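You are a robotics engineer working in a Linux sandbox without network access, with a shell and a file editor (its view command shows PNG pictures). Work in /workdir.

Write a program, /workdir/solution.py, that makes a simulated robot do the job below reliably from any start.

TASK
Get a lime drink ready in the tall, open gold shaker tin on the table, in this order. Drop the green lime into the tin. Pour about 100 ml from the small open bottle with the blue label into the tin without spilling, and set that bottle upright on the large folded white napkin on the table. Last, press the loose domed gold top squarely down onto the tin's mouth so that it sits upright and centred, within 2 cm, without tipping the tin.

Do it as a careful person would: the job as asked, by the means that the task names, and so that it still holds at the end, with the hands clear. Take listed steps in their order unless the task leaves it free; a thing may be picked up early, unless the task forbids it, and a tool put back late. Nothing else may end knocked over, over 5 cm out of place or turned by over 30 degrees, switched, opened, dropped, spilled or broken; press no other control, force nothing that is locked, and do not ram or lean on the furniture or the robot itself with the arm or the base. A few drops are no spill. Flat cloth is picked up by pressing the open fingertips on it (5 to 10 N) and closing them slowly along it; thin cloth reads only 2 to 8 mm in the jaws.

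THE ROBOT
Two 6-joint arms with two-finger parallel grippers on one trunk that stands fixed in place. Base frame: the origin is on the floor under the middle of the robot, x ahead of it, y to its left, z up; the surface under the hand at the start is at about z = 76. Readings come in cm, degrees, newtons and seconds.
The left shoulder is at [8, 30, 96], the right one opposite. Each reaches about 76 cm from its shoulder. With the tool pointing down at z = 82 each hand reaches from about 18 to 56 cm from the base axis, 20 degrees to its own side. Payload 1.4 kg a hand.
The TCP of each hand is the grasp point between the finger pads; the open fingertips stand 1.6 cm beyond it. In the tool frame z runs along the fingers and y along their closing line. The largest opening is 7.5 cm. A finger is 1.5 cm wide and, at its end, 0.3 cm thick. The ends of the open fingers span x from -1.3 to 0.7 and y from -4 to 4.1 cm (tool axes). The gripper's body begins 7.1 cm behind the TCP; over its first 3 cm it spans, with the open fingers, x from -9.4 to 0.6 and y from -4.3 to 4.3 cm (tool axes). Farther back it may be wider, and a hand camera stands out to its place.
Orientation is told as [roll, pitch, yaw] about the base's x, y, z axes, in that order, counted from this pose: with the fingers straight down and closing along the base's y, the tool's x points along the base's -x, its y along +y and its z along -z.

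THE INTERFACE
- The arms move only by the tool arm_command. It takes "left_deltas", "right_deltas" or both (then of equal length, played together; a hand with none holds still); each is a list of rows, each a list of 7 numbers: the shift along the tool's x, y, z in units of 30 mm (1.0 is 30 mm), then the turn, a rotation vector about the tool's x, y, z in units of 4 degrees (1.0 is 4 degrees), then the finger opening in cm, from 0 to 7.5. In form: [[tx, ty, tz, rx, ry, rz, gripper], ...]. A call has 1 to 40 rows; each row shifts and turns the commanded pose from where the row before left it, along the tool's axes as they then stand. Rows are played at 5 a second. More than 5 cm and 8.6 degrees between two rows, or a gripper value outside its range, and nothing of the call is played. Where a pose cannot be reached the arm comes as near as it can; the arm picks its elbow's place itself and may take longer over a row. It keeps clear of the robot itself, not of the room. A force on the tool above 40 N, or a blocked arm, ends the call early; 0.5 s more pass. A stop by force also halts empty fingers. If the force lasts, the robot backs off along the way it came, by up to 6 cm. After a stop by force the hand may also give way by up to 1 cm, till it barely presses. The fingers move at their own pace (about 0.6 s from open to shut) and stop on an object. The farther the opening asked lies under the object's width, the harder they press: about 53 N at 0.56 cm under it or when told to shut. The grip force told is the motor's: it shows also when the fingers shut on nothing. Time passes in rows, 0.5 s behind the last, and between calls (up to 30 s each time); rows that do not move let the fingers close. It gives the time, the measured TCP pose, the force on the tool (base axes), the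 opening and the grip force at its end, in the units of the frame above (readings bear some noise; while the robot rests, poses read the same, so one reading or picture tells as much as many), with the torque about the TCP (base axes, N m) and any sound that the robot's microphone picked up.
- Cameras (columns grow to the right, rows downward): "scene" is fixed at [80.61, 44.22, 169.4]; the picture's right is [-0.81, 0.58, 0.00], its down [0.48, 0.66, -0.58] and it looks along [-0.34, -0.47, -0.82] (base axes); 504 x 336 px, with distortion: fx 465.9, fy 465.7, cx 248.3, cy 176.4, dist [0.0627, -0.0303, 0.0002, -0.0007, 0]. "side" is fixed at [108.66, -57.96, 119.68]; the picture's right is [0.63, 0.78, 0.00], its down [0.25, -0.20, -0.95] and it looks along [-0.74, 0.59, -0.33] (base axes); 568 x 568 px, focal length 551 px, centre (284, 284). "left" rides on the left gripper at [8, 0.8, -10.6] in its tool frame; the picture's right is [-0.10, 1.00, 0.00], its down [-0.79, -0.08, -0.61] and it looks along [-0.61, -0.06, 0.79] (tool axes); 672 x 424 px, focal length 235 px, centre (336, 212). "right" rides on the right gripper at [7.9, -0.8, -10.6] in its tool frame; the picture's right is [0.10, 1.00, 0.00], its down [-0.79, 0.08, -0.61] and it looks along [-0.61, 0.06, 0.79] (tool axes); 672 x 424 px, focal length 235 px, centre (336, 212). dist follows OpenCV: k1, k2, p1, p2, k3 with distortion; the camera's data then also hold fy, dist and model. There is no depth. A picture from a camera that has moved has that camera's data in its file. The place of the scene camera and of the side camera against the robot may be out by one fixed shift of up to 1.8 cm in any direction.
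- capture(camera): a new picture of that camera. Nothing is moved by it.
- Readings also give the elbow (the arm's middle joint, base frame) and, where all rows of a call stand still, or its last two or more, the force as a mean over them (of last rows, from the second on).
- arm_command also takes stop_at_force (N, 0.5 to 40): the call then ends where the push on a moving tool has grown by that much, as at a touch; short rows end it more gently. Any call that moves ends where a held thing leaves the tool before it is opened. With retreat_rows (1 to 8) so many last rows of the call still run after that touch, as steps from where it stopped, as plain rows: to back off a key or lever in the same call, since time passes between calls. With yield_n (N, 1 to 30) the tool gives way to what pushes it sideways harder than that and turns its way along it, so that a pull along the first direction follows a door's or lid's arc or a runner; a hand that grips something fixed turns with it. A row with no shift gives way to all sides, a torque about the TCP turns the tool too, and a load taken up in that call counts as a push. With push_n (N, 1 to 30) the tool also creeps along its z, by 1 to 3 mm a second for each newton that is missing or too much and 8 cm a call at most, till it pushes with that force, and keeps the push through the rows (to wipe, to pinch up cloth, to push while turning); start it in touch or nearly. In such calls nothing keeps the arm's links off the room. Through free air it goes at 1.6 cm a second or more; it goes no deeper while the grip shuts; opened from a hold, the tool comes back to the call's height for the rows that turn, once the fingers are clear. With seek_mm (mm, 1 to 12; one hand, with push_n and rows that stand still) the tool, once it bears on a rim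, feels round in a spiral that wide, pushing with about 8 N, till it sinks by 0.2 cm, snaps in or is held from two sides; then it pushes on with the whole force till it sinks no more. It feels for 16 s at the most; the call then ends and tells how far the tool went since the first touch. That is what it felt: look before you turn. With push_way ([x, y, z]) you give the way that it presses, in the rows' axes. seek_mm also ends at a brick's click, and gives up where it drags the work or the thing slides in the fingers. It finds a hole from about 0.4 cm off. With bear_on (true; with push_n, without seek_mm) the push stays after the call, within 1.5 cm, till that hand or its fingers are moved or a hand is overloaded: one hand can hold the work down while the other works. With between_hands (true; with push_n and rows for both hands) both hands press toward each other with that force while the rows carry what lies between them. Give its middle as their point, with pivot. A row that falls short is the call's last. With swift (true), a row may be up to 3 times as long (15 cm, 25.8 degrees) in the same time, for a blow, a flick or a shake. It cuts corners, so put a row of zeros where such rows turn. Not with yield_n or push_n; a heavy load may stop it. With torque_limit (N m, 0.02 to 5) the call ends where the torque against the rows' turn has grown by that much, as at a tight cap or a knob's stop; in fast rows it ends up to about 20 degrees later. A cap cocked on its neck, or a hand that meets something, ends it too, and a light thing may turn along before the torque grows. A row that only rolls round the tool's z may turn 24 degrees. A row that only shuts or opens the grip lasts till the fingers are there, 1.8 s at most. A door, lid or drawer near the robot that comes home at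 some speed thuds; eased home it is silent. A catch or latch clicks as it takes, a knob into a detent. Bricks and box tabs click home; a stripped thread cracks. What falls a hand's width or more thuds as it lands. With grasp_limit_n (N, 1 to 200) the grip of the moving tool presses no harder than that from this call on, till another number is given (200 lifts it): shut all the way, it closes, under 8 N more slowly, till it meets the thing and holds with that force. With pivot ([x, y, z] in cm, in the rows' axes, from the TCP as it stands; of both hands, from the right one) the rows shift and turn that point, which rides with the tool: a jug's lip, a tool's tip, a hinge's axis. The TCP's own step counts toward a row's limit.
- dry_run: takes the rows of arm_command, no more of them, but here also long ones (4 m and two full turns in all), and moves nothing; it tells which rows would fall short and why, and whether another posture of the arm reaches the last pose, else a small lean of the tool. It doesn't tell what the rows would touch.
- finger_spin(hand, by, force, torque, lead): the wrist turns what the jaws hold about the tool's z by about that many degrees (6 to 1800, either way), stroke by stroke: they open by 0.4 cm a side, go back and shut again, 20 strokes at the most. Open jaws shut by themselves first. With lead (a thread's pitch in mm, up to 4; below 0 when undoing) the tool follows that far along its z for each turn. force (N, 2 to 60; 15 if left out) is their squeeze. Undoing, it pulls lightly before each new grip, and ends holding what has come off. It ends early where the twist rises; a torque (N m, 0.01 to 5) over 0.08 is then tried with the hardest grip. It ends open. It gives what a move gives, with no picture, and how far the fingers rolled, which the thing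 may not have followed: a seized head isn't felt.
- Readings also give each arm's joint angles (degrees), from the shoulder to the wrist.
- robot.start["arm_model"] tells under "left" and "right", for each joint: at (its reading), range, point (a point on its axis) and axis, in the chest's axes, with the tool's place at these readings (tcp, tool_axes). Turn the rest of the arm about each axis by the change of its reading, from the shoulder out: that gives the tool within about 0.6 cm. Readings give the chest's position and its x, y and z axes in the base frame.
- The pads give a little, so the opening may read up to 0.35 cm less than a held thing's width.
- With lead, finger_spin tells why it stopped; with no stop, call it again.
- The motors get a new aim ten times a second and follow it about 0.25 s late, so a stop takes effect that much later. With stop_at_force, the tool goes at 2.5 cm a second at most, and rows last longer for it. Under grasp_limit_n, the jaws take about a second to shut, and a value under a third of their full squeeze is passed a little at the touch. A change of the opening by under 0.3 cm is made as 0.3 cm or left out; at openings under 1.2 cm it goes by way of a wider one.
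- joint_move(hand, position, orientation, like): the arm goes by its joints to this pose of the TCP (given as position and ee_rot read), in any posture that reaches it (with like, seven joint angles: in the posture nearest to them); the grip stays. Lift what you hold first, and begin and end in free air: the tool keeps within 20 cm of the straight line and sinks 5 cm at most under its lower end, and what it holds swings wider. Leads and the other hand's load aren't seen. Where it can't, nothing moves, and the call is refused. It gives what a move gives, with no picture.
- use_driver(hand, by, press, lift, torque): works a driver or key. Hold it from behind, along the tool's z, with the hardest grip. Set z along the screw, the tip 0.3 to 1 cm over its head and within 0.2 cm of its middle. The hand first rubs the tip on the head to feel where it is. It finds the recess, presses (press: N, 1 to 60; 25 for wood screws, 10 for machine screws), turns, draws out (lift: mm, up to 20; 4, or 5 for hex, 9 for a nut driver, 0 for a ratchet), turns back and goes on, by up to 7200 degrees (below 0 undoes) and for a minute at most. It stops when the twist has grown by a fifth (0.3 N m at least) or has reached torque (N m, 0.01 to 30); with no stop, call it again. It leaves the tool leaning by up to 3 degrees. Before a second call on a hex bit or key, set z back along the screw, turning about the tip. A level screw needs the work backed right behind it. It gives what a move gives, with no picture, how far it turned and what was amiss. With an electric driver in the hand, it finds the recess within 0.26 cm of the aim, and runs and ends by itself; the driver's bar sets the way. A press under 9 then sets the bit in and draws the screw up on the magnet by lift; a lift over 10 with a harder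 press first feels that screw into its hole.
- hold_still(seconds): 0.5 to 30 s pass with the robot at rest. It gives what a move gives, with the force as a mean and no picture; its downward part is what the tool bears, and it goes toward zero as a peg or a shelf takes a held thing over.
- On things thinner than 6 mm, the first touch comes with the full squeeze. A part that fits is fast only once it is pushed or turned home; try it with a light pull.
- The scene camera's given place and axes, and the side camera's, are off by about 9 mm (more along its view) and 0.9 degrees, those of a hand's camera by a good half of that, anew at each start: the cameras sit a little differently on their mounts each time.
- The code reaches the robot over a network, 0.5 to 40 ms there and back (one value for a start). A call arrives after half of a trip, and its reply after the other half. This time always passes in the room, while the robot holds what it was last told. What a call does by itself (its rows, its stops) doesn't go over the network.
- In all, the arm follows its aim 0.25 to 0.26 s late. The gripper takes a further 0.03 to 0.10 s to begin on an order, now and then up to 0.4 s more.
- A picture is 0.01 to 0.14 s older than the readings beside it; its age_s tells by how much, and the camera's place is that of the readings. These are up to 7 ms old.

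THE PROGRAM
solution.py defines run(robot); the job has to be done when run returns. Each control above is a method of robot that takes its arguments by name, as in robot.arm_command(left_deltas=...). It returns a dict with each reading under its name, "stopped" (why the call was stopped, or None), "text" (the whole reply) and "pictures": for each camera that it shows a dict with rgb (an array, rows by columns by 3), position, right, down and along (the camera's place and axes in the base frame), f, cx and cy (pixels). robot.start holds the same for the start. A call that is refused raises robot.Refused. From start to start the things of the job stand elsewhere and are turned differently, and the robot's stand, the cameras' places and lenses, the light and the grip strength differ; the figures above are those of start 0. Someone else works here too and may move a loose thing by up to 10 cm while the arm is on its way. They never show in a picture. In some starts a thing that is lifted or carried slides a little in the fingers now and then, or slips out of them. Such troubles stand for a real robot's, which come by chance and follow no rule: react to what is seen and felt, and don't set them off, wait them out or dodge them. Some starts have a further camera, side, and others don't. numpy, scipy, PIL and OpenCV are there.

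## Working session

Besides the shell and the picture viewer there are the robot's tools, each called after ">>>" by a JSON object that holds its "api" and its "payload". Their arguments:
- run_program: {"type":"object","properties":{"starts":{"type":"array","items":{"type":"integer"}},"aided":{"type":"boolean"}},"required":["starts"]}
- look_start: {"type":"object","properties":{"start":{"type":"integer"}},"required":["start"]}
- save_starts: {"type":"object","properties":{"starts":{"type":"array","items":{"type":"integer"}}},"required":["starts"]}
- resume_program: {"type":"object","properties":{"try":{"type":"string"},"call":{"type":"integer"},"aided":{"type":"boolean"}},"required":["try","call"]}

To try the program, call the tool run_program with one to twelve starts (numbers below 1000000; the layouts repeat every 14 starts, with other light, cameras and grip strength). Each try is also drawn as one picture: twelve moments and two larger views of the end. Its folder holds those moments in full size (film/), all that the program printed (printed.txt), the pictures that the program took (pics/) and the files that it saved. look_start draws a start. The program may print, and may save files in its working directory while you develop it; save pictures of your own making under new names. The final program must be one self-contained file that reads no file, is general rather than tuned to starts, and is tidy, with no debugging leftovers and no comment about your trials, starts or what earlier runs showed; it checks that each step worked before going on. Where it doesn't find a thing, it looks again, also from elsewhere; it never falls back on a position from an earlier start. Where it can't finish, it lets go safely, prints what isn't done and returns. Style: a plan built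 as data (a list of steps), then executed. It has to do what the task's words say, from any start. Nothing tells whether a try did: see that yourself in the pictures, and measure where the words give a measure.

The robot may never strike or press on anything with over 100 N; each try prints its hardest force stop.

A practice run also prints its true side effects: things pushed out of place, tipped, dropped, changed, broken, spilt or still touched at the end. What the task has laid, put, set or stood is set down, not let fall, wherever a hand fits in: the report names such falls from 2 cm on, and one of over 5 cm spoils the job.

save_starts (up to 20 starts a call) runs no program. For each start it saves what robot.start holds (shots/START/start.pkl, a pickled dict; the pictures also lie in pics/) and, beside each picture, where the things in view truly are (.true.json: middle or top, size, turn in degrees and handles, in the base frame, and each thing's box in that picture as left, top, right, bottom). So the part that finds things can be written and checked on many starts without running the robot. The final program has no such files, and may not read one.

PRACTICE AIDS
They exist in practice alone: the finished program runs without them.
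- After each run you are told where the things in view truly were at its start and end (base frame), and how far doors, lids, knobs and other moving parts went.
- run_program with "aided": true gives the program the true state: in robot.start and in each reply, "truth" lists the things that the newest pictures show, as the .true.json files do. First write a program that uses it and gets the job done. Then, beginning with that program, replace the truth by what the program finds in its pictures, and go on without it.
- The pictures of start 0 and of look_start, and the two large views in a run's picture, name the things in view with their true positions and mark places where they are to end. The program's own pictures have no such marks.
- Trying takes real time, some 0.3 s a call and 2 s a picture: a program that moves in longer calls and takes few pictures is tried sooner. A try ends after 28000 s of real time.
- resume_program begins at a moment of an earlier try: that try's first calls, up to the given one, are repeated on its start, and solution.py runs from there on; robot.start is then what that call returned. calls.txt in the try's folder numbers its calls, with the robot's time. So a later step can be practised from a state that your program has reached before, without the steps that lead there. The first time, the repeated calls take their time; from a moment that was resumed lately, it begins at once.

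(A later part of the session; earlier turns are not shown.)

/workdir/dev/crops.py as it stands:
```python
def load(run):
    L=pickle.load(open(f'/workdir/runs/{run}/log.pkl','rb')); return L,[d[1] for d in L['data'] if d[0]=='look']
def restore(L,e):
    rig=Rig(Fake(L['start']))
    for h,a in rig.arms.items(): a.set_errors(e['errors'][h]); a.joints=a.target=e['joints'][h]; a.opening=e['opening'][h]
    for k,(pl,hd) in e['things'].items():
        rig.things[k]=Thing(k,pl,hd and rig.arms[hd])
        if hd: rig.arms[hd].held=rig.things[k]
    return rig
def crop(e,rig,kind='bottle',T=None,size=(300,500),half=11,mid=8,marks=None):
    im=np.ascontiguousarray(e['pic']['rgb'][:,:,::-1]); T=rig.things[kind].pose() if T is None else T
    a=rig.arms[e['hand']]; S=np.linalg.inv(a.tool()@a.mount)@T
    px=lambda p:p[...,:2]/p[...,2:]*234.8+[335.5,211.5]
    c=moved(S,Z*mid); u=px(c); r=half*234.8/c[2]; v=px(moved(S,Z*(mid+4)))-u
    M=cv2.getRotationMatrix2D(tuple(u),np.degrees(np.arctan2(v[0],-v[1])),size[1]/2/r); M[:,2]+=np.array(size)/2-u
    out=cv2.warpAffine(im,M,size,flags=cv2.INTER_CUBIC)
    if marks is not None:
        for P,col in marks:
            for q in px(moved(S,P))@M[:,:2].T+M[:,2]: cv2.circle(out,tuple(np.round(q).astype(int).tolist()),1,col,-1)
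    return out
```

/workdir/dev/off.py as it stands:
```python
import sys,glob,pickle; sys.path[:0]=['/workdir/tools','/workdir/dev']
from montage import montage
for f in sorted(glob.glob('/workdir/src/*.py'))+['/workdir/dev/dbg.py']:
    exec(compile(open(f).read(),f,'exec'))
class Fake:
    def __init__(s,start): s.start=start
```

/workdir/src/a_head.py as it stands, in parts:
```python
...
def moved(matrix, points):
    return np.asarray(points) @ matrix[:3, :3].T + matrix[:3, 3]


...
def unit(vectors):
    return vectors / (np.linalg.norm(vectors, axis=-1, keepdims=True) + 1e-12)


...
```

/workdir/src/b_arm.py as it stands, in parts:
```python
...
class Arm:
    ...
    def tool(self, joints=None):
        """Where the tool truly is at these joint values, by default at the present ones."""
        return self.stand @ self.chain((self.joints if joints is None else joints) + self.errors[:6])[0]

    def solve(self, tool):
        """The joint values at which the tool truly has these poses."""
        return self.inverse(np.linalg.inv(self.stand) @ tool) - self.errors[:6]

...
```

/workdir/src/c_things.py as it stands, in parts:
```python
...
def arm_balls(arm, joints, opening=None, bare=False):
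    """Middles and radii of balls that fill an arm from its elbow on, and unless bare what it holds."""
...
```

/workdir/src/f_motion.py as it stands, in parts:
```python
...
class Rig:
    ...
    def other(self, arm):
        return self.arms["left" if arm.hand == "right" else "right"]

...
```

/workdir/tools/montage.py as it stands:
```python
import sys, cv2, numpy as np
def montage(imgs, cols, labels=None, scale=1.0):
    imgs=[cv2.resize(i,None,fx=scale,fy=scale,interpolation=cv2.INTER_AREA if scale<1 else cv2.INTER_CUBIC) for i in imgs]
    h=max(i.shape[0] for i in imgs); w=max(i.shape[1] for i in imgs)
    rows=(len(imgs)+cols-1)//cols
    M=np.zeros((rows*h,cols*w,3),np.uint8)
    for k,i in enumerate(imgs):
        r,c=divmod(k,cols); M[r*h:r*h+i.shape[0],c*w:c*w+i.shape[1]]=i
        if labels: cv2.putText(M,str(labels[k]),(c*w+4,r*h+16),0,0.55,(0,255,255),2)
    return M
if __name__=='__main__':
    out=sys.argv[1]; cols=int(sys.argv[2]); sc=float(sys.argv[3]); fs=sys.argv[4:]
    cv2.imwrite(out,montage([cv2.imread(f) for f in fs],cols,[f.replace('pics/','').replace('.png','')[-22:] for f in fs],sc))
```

>>> {"api": "run_program", "payload": {"starts": [27,29,30,31,32,33,34,35,36,37], "aided": true}}

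```text
start 27: the program ran to its end; ended at 158 s after 79 calls; force stops 0; side effects: none; picture: runs/015_start27/film.png
truly, at the start (base frame, cm): lime middle [46.3, 1.1, 78.3], turned -50.0 degrees; cocktail shaker middle [54.8, -16.9, 83.1], turned -38.0 degrees; soda water bottle middle [54.6, -33.0, 84.1], turned 8.0 degrees; folded napkin middle [78.1, -19.0, 76.3], turned 83.0 degrees; shaker top middle [51.1, 18.5, 80.6], turned 154.0 degrees; dip dish middle [72.0, -41.0, 78.0], turned -90.0 degrees; record brush middle [74.0, 25.0, 77.1], turned -98.0 degrees; coaster middle [74.0, 39.0, 76.3], turned -80.0 degrees; coaster middle [74.0, 51.0, 76.3], turned -90.0 degrees; tumbler middle [73.0, -56.0, 80.6], turned -90.0 degrees
truly, at the end (base frame, cm): lime middle [46.3, 1.1, 78.3], turned -50.0 degrees; cocktail shaker middle [54.8, -16.9, 83.1], turned -38.0 degrees; soda water bottle middle [76.2, -19.9, 84.7], turned 30.0 degrees; folded napkin middle [78.1, -19.0, 76.3], turned 83.0 degrees; shaker top middle [51.1, 18.5, 80.6], turned 154.0 degrees; screw cap middle [87.1, -15.3, 90.0], turned 90.0 degrees; dip dish middle [72.0, -41.0, 78.0], turned -90.0 degrees; foil capsule middle [86.9, -22.9, 97.9], turned 90.0 degrees; screw cap middle [86.2, -7.6, 97.5], turned 90.0 degrees; foil capsule middle [88.4, -15.3, 105.1], turned 90.0 degrees; screw cap middle [86.2, -22.9, 112.7], turned 90.0 degrees; wine glass middle [86.0, -51.0, 86.2], turned -90.0 degrees; screw cap middle [85.3, -7.6, 112.7], turned 90.0 degrees; tumbler middle [73.0, -56.0, 80.6], turned -90.0 degrees; wine list middle [97.4, 1.3, 85.5], its own corners [[88.3, 1.4, 76.4], [106.5, 1.4, 76.4], [106.5, 1.6, 94.6], [88.3, 1.7, 94.6]],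 4% lying open; booklet middle [96.6, 2.8, 85.5], turned 0.0 degrees
truly, parts that move: middle table drawer slides from 0 (shut) to 330 (open) mm: 0 at the start, 0 to 0 on the way, 0 at the end; right table drawer slides from 0 (shut) to 330 (open) mm: 0 at the start, 0 to 0 on the way, 0 at the end
TROUBLE there is no clear way for the right arm

start 29: the program ran to its end; ended at 58 s after 30 calls; force stops 0; side effects: none; picture: runs/015_start29/film.png
truly, at the start (base frame, cm): lime middle [34.3, 17.2, 78.3], turned -102.0 degrees; cocktail shaker middle [43.4, -4.8, 83.1], turned 151.0 degrees; soda water bottle middle [32.1, -24.5, 84.1], turned 22.0 degrees; folded napkin middle [65.0, -7.2, 76.3], turned 102.0 degrees; shaker top middle [48.9, 22.8, 80.6], turned -60.0 degrees; dip dish middle [62.0, -36.0, 78.0], turned -90.0 degrees; record brush middle [64.0, 30.0, 77.1], turned -98.0 degrees; coaster middle [64.0, 44.0, 76.3], turned -80.0 degrees; tumbler middle [63.0, -51.0, 80.6], turned -90.0 degrees; coaster middle [64.0, 56.0, 76.3], turned -90.0 degrees; foil capsule middle [76.9, -17.9, 97.9], turned 90.0 degrees; wine glass middle [76.0, -46.0, 86.2], turned -90.0 degrees; screw cap middle [77.1, -10.3, 90.0], turned 90.0 degrees; whisky bottle middle [83.5, 26.5, 91.1], turned -102.0 degrees; whisky bottle middle [83.0, 38.5, 94.3], turned -80.0 degrees; screw cap middle [76.2, -17.9, 112.7], turned 90.0 degrees
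truly, at the end (base frame, cm): lime middle [34.3, 17.2, 78.3], turned -102.0 degrees; cocktail shaker middle [43.4, -4.8, 83.1], turned 151.0 degrees; soda water bottle middle [32.1, -24.5, 84.1], turned 22.0 degrees; folded napkin middle [65.0, -7.2, 76.3], turned 102.0 degrees; shaker top middle [48.9, 22.8, 80.6], turned -60.0 degrees; screw cap middle [76.2, -17.9, 112.7], turned 90.0 degrees
TROUBLE there is no clear way for the left arm

start 30: the program ran to its end; ended at 167 s after 83 calls; force stops 0; side effects: none; picture: runs/015_start30/film.png
truly, at the start (base frame, cm): lime middle [48.1, 10.6, 78.3], turned 39.0 degrees; cocktail shaker middle [42.9, -6.3, 83.1], turned -60.0 degrees; soda water bottle middle [35.4, -18.2, 84.1], turned -72.0 degrees; folded napkin middle [63.0, -15.3, 76.3], turned -70.0 degrees; shaker top middle [44.4, 21.7, 80.6], turned -83.0 degrees; dip dish middle [62.0, -41.0, 78.0], turned -90.0 degrees; record brush middle [64.0, 25.0, 77.1], turned -98.0 degrees; coaster middle [64.0, 39.0, 76.3], turned -80.0 degrees; coaster middle [64.0, 51.0, 76.3], turned -90.0 degrees; tumbler middle [63.0, -56.0, 80.6], turned -90.0 degrees; foil capsule middle [76.9, -22.9, 97.9], turned 90.0 degrees; screw cap middle [77.1, -15.3, 90.0], turned 90.0 degrees; wine glass middle [76.0, -51.0, 86.2], turned -90.0 degrees; screw cap middle [76.2, -7.6, 97.5], turned 90.0 degrees; whisky bottle middle [83.0, 33.5, 94.3], turned -80.0 degrees; screw cap middle [76.2, -22.9, 112.7], turned 90.0 degrees
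truly, at the end (base frame, cm): lime middle [48.1, 10.6, 78.3], turned 39.0 degrees; cocktail shaker middle [42.9, -6.3, 83.1], turned -60.0 degrees; soda water bottle middle [61.8, -15.8, 84.7], turned -120.0 degrees; folded napkin middle [63.0, -15.3, 76.3], turned -70.0 degrees; shaker top middle [44.4, 21.7, 80.6], turned -83.0 degrees; screw cap middle [76.2, -22.9, 112.7], turned 90.0 degrees
truly, parts that move: middle table drawer slides from 0 (shut) to 330 (open) mm: 0 at the start, 0 to 0 on the way, 0 at the end

start 31: the program ran to its end; ended at 199 s after 104 calls; force stops 0; side effects: none; picture: runs/015_start31/film.png
truly, at the start (base frame, cm): lime middle [34.5, -2.9, 78.3], turned -127.0 degrees; cocktail shaker middle [51.3, -0.1, 83.1], turned 19.0 degrees; soda water bottle middle [41.5, -19.2, 84.1], turned -164.0 degrees; folded napkin middle [69.2, -16.1, 76.3], turned 85.0 degrees; shaker top middle [50.4, 22.4, 80.6], turned 180.0 degrees; dip dish middle [62.0, -36.0, 78.0], turned -90.0 degrees; record brush middle [64.0, 30.0, 77.1], turned -98.0 degrees; coaster middle [64.0, 44.0, 76.3], turned -80.0 degrees; tumbler middle [63.0, -51.0, 80.6], turned -90.0 degrees; coaster middle [64.0, 56.0, 76.3], turned -90.0 degrees; foil capsule middle [76.9, -17.9, 97.9], turned 90.0 degrees; wine glass middle [76.0, -46.0, 86.2], turned -90.0 degrees; screw cap middle [77.1, -10.3, 90.0], turned 90.0 degrees; whisky bottle middle [83.5, 26.5, 91.1], turned -102.0 degrees; whisky bottle middle [83.0, 38.5, 94.3], turned -80.0 degrees
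truly, at the end (base frame, cm): lime middle [34.5, -2.9, 78.3], turned -127.0 degrees; cocktail shaker middle [51.3, -0.1, 83.1], turned 19.0 degrees; soda water bottle middle [68.0, -16.4, 84.7], turned 162.0 degrees; folded napkin middle [69.2, -16.1, 76.3], turned 85.0 degrees; shaker top middle [50.4, 22.4, 80.6], turned 180.0 degrees; screw cap middle [76.2, -17.9, 112.7], turned 90.0 degrees

start 32: the program ran to its end; ended at 163 s after 83 calls; force stops 0; side effects: none; picture: runs/015_start32/film.png
truly, at the start (base frame, cm): lime middle [47.3, 15.7, 78.3], turned -131.0 degrees; cocktail shaker middle [48.0, -4.9, 83.1], turned -146.0 degrees; soda water bottle middle [44.0, -20.9, 84.1], turned 54.0 degrees; folded napkin middle [77.0, -18.6, 76.3], turned -161.0 degrees; shaker top middle [60.0, 10.7, 80.6], turned -174.0 degrees; dip dish middle [72.0, -41.0, 78.0], turned -90.0 degrees; record brush middle [74.0, 25.0, 77.1], turned -98.0 degrees; coaster middle [74.0, 39.0, 76.3], turned -80.0 degrees; middle table drawer middle [61.3, -5.0, 63.9], slid to 0.0 (shut 0.0, open 33.0); coaster middle [74.0, 51.0, 76.3], turned -90.0 degrees; tumbler middle [73.0, -56.0, 80.6], turned -90.0 degrees
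truly, at the end (base frame, cm): lime middle [47.3, 15.7, 78.3], turned -131.0 degrees; cocktail shaker middle [48.0, -4.9, 83.1], turned -146.0 degrees; soda water bottle middle [75.8, -18.8, 84.7], turned 20.0 degrees; folded napkin middle [77.0, -18.6, 76.3], turned -161.0 degrees; shaker top middle [60.0, 10.7, 80.6], turned -174.0 degrees
truly, parts that move: middle table drawer slides from 0 (shut) to 330 (open) mm: 0 at the start, 0 to 0 on the way, 0 at the end

start 33: the program ran to its end; ended at 166 s after 83 calls; force stops 0; side effects: mixer is still touched; picture: runs/015_start33/film.png
truly, at the start (base frame, cm): lime middle [41.1, -1.5, 78.3], turned 95.0 degrees; cocktail shaker middle [59.3, 4.1, 83.1], turned -19.0 degrees; soda water bottle middle [52.2, -25.5, 84.1], turned 156.0 degrees; folded napkin middle [72.8, -14.3, 76.3], turned 109.0 degrees; shaker top middle [49.4, 23.8, 80.6], turned -28.0 degrees; dip dish middle [72.0, -36.0, 78.0], turned -90.0 degrees; record brush middle [74.0, 30.0, 77.1], turned -98.0 degrees; coaster middle [74.0, 44.0, 76.3], turned -80.0 degrees; tumbler middle [73.0, -51.0, 80.6], turned -90.0 degrees; coaster middle [74.0, 56.0, 76.3], turned -90.0 degrees
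truly, at the end (base frame, cm): lime middle [41.1, -1.5, 78.3], turned 95.0 degrees; cocktail shaker middle [59.3, 4.1, 83.1], turned -19.0 degrees; soda water bottle middle [62.7, -6.3, 94.6], turned 178.0 degrees; folded napkin middle [72.8, -14.3, 76.3], turned 109.0 degrees; shaker top middle [49.4, 23.8, 80.6], turned -28.0 degrees; screw cap middle [86.2, -2.6, 97.5], turned 90.0 degrees; screw cap middle [87.1, -10.3, 90.0], turned 90.0 degrees; foil capsule middle [86.9, -17.9, 97.9], turned 90.0 degrees; foil capsule middle [88.4, -10.3, 105.1], turned 90.0 degrees; screw cap middle [85.3, -2.6, 112.7], turned 90.0 degrees; screw cap middle [86.2, -17.9, 112.7], turned 90.0 degrees; screw cap middle [86.2, -10.3, 120.2], turned 90.0 degrees; dip dish middle [72.0, -36.0, 78.0], turned -90.0 degrees; booklet middle [96.6, 7.8, 85.5], turned 0.0 degrees; wine list middle [97.4, 6.3, 85.5], its own corners [[88.3, 6.4, 76.4], [106.5, 6.4, 76.4], [106.5, 6.6, 94.6], [88.3, 6.7, 94.6]], 4% lying open; booklet middle [97.2, 9.2, 85.5], turned 0.0 degrees
truly, parts that move: middle table drawer slides from 0 (shut) to 330 (open) mm: 0 at the start, 0 to 0 on the way, 0 at the end; right table drawer slides from 0 (shut) to 330 (open) mm: 0 at the start, 0 to 0 on the way, 0 at the end
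TROUBLE the napkin cannot be found

start 34: the program ran to its end; ended at 94 s after 46 calls; force stops 0; side effects: none; picture: runs/015_start34/film.png
truly, at the start (base frame, cm): lime middle [43.6, 9.6, 78.3], turned 62.0 degrees; cocktail shaker middle [45.1, -11.6, 83.1], turned 1.0 degrees; soda water bottle middle [55.7, -10.6, 84.1], turned -56.0 degrees; folded napkin middle [76.6, -17.2, 76.3], turned 11.0 degrees; shaker top middle [56.3, 19.4, 80.6], turned 120.0 degrees; dip dish middle [72.0, -41.0, 78.0], turned -90.0 degrees; record brush middle [74.0, 25.0, 77.1], turned -98.0 degrees; coaster middle [74.0, 39.0, 76.3], turned -80.0 degrees; tumbler middle [73.0, -56.0, 80.6], turned -90.0 degrees
truly, at the end (base frame, cm): lime middle [43.6, 9.6, 78.3], turned 62.0 degrees; cocktail shaker middle [45.1, -11.6, 83.1], turned 1.0 degrees; soda water bottle middle [55.7, -10.6, 84.1], turned -56.0 degrees; folded napkin middle [76.6, -17.2, 76.3], turned 11.0 degrees; shaker top middle [56.3, 19.4, 80.6], turned 120.0 degrees; screw cap middle [86.2, -7.6, 97.5], turned 90.0 degrees; screw cap middle [87.1, -15.3, 90.0], turned 90.0 degrees; foil capsule middle [86.9, -22.9, 97.9], turned 90.0 degrees; foil capsule middle [88.4, -15.3, 105.1], turned 90.0 degrees; screw cap middle [85.3, -7.6, 112.7], turned 90.0 degrees; dip dish middle [72.0, -41.0, 78.0], turned -90.0 degrees; screw cap middle [86.2, -22.9, 112.7], turned 90.0 degrees
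TROUBLE the bottle cannot be gripped where it stands

start 35: the program ran to its end; ended at 167 s after 87 calls; force stops 0; side effects: none; picture: runs/015_start35/film.png
truly, at the start (base frame, cm): lime middle [50.9, 13.1, 78.3], turned -98.0 degrees; cocktail shaker middle [44.9, 0.5, 83.1], turned -84.0 degrees; soda water bottle middle [51.2, -24.8, 84.1], turned 70.0 degrees; folded napkin middle [70.4, -10.9, 76.3], turned 62.0 degrees; shaker top middle [65.3, 8.6, 80.6], turned -88.0 degrees; dip dish middle [67.0, -36.0, 78.0], turned -90.0 degrees; record brush middle [69.0, 30.0, 77.1], turned -98.0 degrees; coaster middle [69.0, 44.0, 76.3], turned -80.0 degrees; tumbler middle [68.0, -51.0, 80.6], turned -90.0 degrees; coaster middle [69.0, 56.0, 76.3], turned -90.0 degrees; wine glass middle [81.0, -46.0, 86.2], turned -90.0 degrees; foil capsule middle [81.9, -17.9, 97.9], turned 90.0 degrees
truly, at the end (base frame, cm): lime middle [50.9, 13.1, 78.3], turned -98.0 degrees; cocktail shaker middle [44.9, 0.5, 83.1], turned -84.0 degrees; soda water bottle middle [69.5, -11.5, 84.7], turned 79.0 degrees; folded napkin middle [70.4, -10.9, 76.3], turned 62.0 degrees; shaker top middle [65.3, 8.6, 80.6], turned -88.0 degrees

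start 36: the program ran to its end; ended at 59 s after 34 calls; force stops 0; side effects: mixer is still touched; picture: runs/015_start36/film.png
truly, at the start (base frame, cm): lime middle [42.8, 4.9, 78.3], turned 28.0 degrees; cocktail shaker middle [52.0, 5.0, 83.1], turned -90.0 degrees; soda water bottle middle [42.1, -16.6, 84.1], turned 48.0 degrees; folded napkin middle [70.5, -3.1, 76.3], turned -164.0 degrees; shaker top middle [53.4, 26.3, 80.6], turned -127.0 degrees; dip dish middle [67.0, -31.0, 78.0], turned -90.0 degrees; record brush middle [69.0, 35.0, 77.1], turned -98.0 degrees; tumbler middle [68.0, -46.0, 80.6], turned -90.0 degrees; coaster middle [69.0, 49.0, 76.3], turned -80.0 degrees; wine glass middle [81.0, -41.0, 86.2], turned -90.0 degrees; coaster middle [69.0, 61.0, 76.3], turned -90.0 degrees
truly, at the end (base frame, cm): lime middle [42.8, 4.9, 78.3], turned 28.0 degrees; cocktail shaker middle [52.0, 5.0, 83.1], turned -90.0 degrees; soda water bottle middle [42.2, -17.3, 84.1], turned 41.0 degrees; folded napkin middle [70.5, -3.1, 76.3], turned -164.0 degrees; shaker top middle [53.4, 26.3, 80.6], turned -127.0 degrees; dip dish middle [67.0, -31.0, 78.0], turned -90.0 degrees; foil capsule middle [81.9, -12.9, 97.9], turned 90.0 degrees; screw cap middle [82.1, -5.3, 90.0], turned 90.0 degrees; tumbler middle [68.0, -46.0, 80.6], turned -90.0 degrees; screw cap middle [81.2, 2.4, 97.5], turned 90.0 degrees; screw cap middle [81.2, -12.9, 112.7], turned 90.0 degrees; foil capsule middle [83.4, -5.3, 105.1], turned 90.0 degrees
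TROUBLE stopped in row 7 (right hand): the held thing left the tool; the commanded pose is now the measured one

start 37: the program ran to its end; ended at 172 s after 85 calls; force stops 0; side effects: mixer is still touched; picture: runs/015_start37/film.png
truly, at the start (base frame, cm): lime middle [48.7, 18.7, 78.3], turned -115.0 degrees; cocktail shaker middle [54.8, -2.7, 83.1], turned 158.0 degrees; soda water bottle middle [44.9, -18.0, 84.1], turned -142.0 degrees; folded napkin middle [74.2, -13.9, 76.3], turned 125.0 degrees; shaker top middle [62.0, 14.1, 80.6], turned 2.0 degrees; dip dish middle [72.0, -36.0, 78.0], turned -90.0 degrees; record brush middle [74.0, 30.0, 77.1], turned -98.0 degrees; coaster middle [74.0, 44.0, 76.3], turned -80.0 degrees; tumbler middle [73.0, -51.0, 80.6], turned -90.0 degrees; coaster middle [74.0, 56.0, 76.3], turned -90.0 degrees
truly, at the end (base frame, cm): lime middle [48.7, 18.7, 78.3], turned -115.0 degrees; cocktail shaker middle [54.8, -2.7, 83.1], turned 158.0 degrees; soda water bottle middle [59.6, -12.6, 95.0], turned -95.0 degrees; folded napkin middle [74.2, -13.9, 76.3], turned 125.0 degrees; shaker top middle [62.0, 14.1, 80.6], turned 2.0 degrees; foil capsule middle [86.9, -17.9, 97.9], turned 90.0 degrees; screw cap middle [87.1, -10.3, 90.0], turned 90.0 degrees; screw cap middle [86.2, -2.6, 97.5], turned 90.0 degrees; foil capsule middle [88.4, -10.3, 105.1], turned 90.0 degrees; dip dish middle [72.0, -36.0, 78.0], turned -90.0 degrees; screw cap middle [86.2, -17.9, 112.7], turned 90.0 degrees; screw cap middle [85.3, -2.6, 112.7], turned 90.0 degrees; screw cap middle [86.2, -10.3, 120.2], turned 90.0 degrees; booklet middle [96.6, 7.8, 85.5], turned 0.0 degrees; wine list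 middle [97.4, 6.3, 85.5], its own corners [[88.3, 6.4, 76.4], [106.5, 6.4, 76.4], [106.5, 6.6, 94.6], [88.3, 6.7, 94.6]], 4% lying open; wine glass middle [86.0, -46.0, 86.2], turned -90.0 degrees
truly, parts that move: middle table drawer slides from 0 (shut) to 330 (open) mm: 0 at the start, 0 to 0 on the way, 0 at the end
TROUBLE the napkin cannot be found
```

```bash
cd /workdir && cat > dev/t22.py <<'E'
exec(open('/workdir/dev/off.py').read()); exec(open('/workdir/dev/crops.py').read())
ims=[];ns=[]
def add(run,pred,k=0):
    L,E=load(run); e=[e for e in E if pred(e)][k]; rig=restore(L,e); a=rig.arms[e['hand']]; o=rig.other(a)
    im=cv2.resize(np.ascontiguousarray(e['pic']['rgb'][:,:,::-1]),None,fx=3,fy=3,interpolation=cv2.INTER_CUBIC)
    im=(255*(im/255.)**0.6).astype(np.uint8)
    C=np.linalg.inv(a.tool()@a.mount); M,R=arm_balls(o,o.joints,bare=True); P=moved(C,M)
    px=lambda p:(p[...,:2]/p[...,2:]*234.8+[335.5,211.5])*3+1
    for p,r in zip(P,R):
        if p[2]>5: cv2.circle(im,tuple(px(p).astype(int).tolist()),int(3*234.8*r/p[2]),(0,0,255),1)
    c=px(moved(C@o.tool(),[-2,0,-7.])); Mx=np.array([[1,0,300-c[0]],[0,1,300-c[1]]],float)
    ims.append(cv2.warpAffine(im,Mx,(600,600))[::-1,::-1].copy()); ns.append(str(np.round(moved(np.linalg.inv(o.tool()),(a.tool()@a.mount)[:3,3]))))
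lv=lambda e:e['tag']=='level' and e['hand']=='left'
add('013_start22',lv,1); add('015_start30',lv,0); add('015_start32',lv,0); add('015_start27',lv,0)
add('010_start22',lambda e:e['n']==30); add('013_start22',lambda e:e['n']==87)
cv2.imwrite('out/m1.png',montage(ims,3,ns,1))
E
python3 dev/t22.py
```

```text
(no output)
```

View /workdir/out/m1.png

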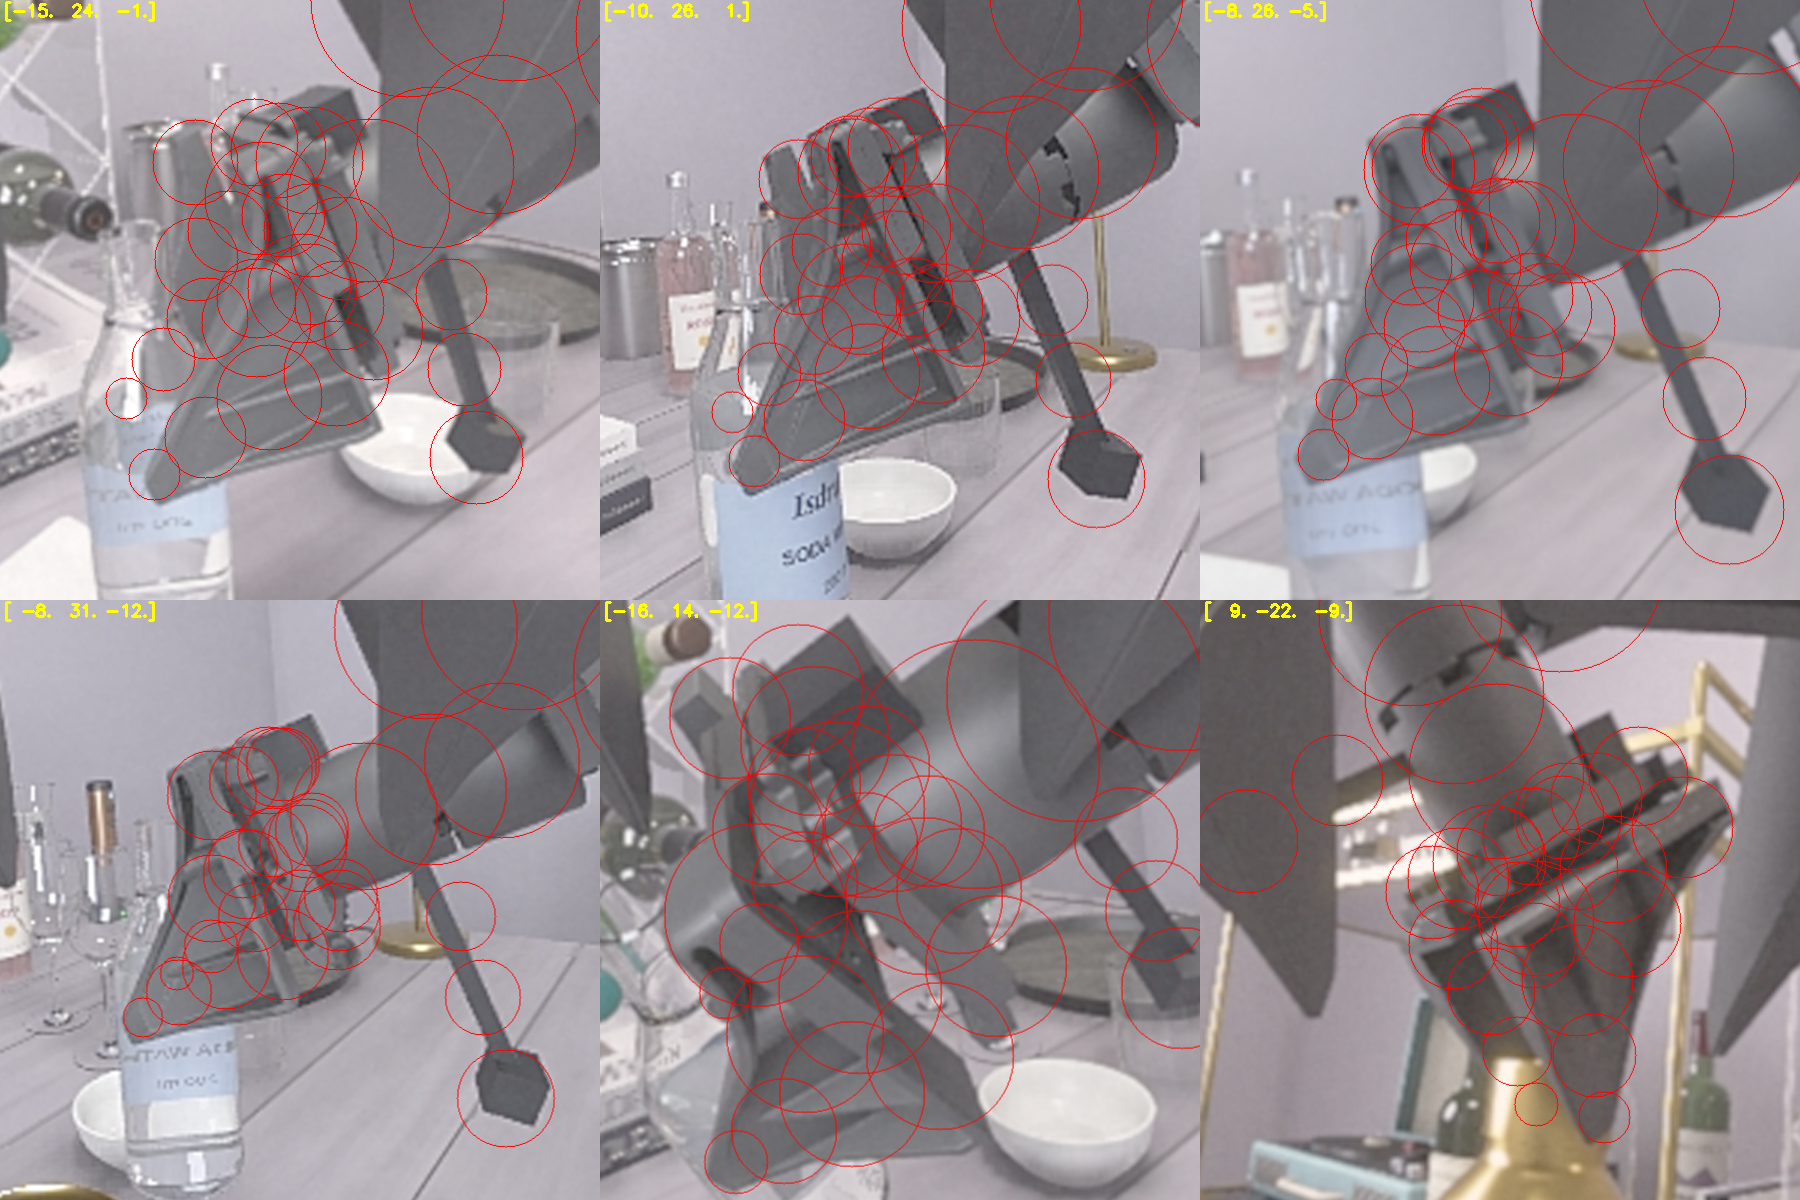

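```bash
cd /workdir && cat > dev/t23.py <<'E'
exec(open('/workdir/dev/off.py').read()); exec(open('/workdir/dev/crops.py').read())
cams=[]
def add(run,pred,k=0):
    L,E=load(run); e=[e for e in E if pred(e)][k]; rig=restore(L,e); a=rig.arms[e['hand']]; o=rig.other(a)
    C=np.linalg.inv(a.tool()@a.mount)
    px=lambda p:(p[...,:2]/p[...,2:]*234.8+[335.5,211.5])*3+1
    c=px(moved(C@o.tool(),[-2,0,-7.])); cams.append((np.linalg.inv(C@o.tool()),c,o.opening))
lv=lambda e:e['tag']=='level' and e['hand']=='left'
add('013_start22',lv,1); add('015_start30',lv,0); add('015_start32',lv,0); add('015_start27',lv,0); add('010_start22',lambda e:e['n']==30)
def tri(picks):
    A=np.zeros((3,3));b=np.zeros(3)
    for k,(u,v) in picks.items():
        T,c,_=cams[k]; q=(np.array([599-u,599-v])-300+c-1)/3; d=T[:3,:3]@unit(np.r_[(q-[335.5,211.5])/234.8,1]); P=np.eye(3)-np.outer(d,d); A+=P; b+=P@T[:3,3]
    return np.linalg.solve(A,b)
print('opening',[c[2] for c in cams])
print('corner',tri({0:(378,430),1:(360,400),2:(327,428),3:(300,395),4:(385,545)}))
print('tip',tri({0:(160,503),1:(150,492),2:(100,478),3:(130,435),4:(135,590)}))
print('wedge top',tri({0:(268,268),1:(262,242),2:(232,262),4:(145,322)}))
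print('block',tri({0:(350,87),1:(322,90),2:(317,82),3:(313,115),4:(250,18)}))
print('camera',tri({0:(483,440),1:(500,465),2:(525,497),3:(513,488)}))
print('far top',tri({0:(172,135),1:(166,155),2:(170,140),3:(168,172)}))
L,E=load('015_start30'); e=E[0]; cv2.imwrite('out/m1.png',(255*(cv2.resize(np.ascontiguousarray(e['pic']['rgb'][150:,130:560,::-1]),None,fx=2.5,fy=2.5,interpolation=cv2.INTER_CUBIC)/255.)**0.6).astype(np.uint8))
rig=restore(L,e); a=rig.arms[e['hand']]
for p in [(0.5,6.8,-6.3),(0.5,-6.8,-6.3),(0.5,5.9,-6.3),(0.5,-5.9,-6.3),(0,3.9,1.6),(0,-3.9,1.6)]:
    q=moved(np.linalg.inv(a.mount),p); print(p,(q[:2]/q[2]*234.8+[335.5,211.5]-[130,150])*2.5)
E
python3 dev/t23.py
```

```text
opening [5.29, 5.18, 5.22, 5.2, 5.29]
corner [ 0.41  5.46 -6.14]
tip [0.23 3.49 1.3 ]
wedge top [-5.32  2.57 -5.39]
block [ -9.26   0.59 -11.  ]
camera [  8.4   -0.03 -12.08]
far top [-9.6   0.97 -4.56]
(0.5, 6.8, -6.3) [1033.94  366.55]
(0.5, -6.8, -6.3) [ 48.8 420.8]
(0.5, 5.9, -6.3) [962.42 370.49]
(0.5, -5.9, -6.3) [108.19 417.53]
(0, 3.9, 1.6) [675.13  95.09]
(0, -3.9, 1.6) [363.53 121.29]
```

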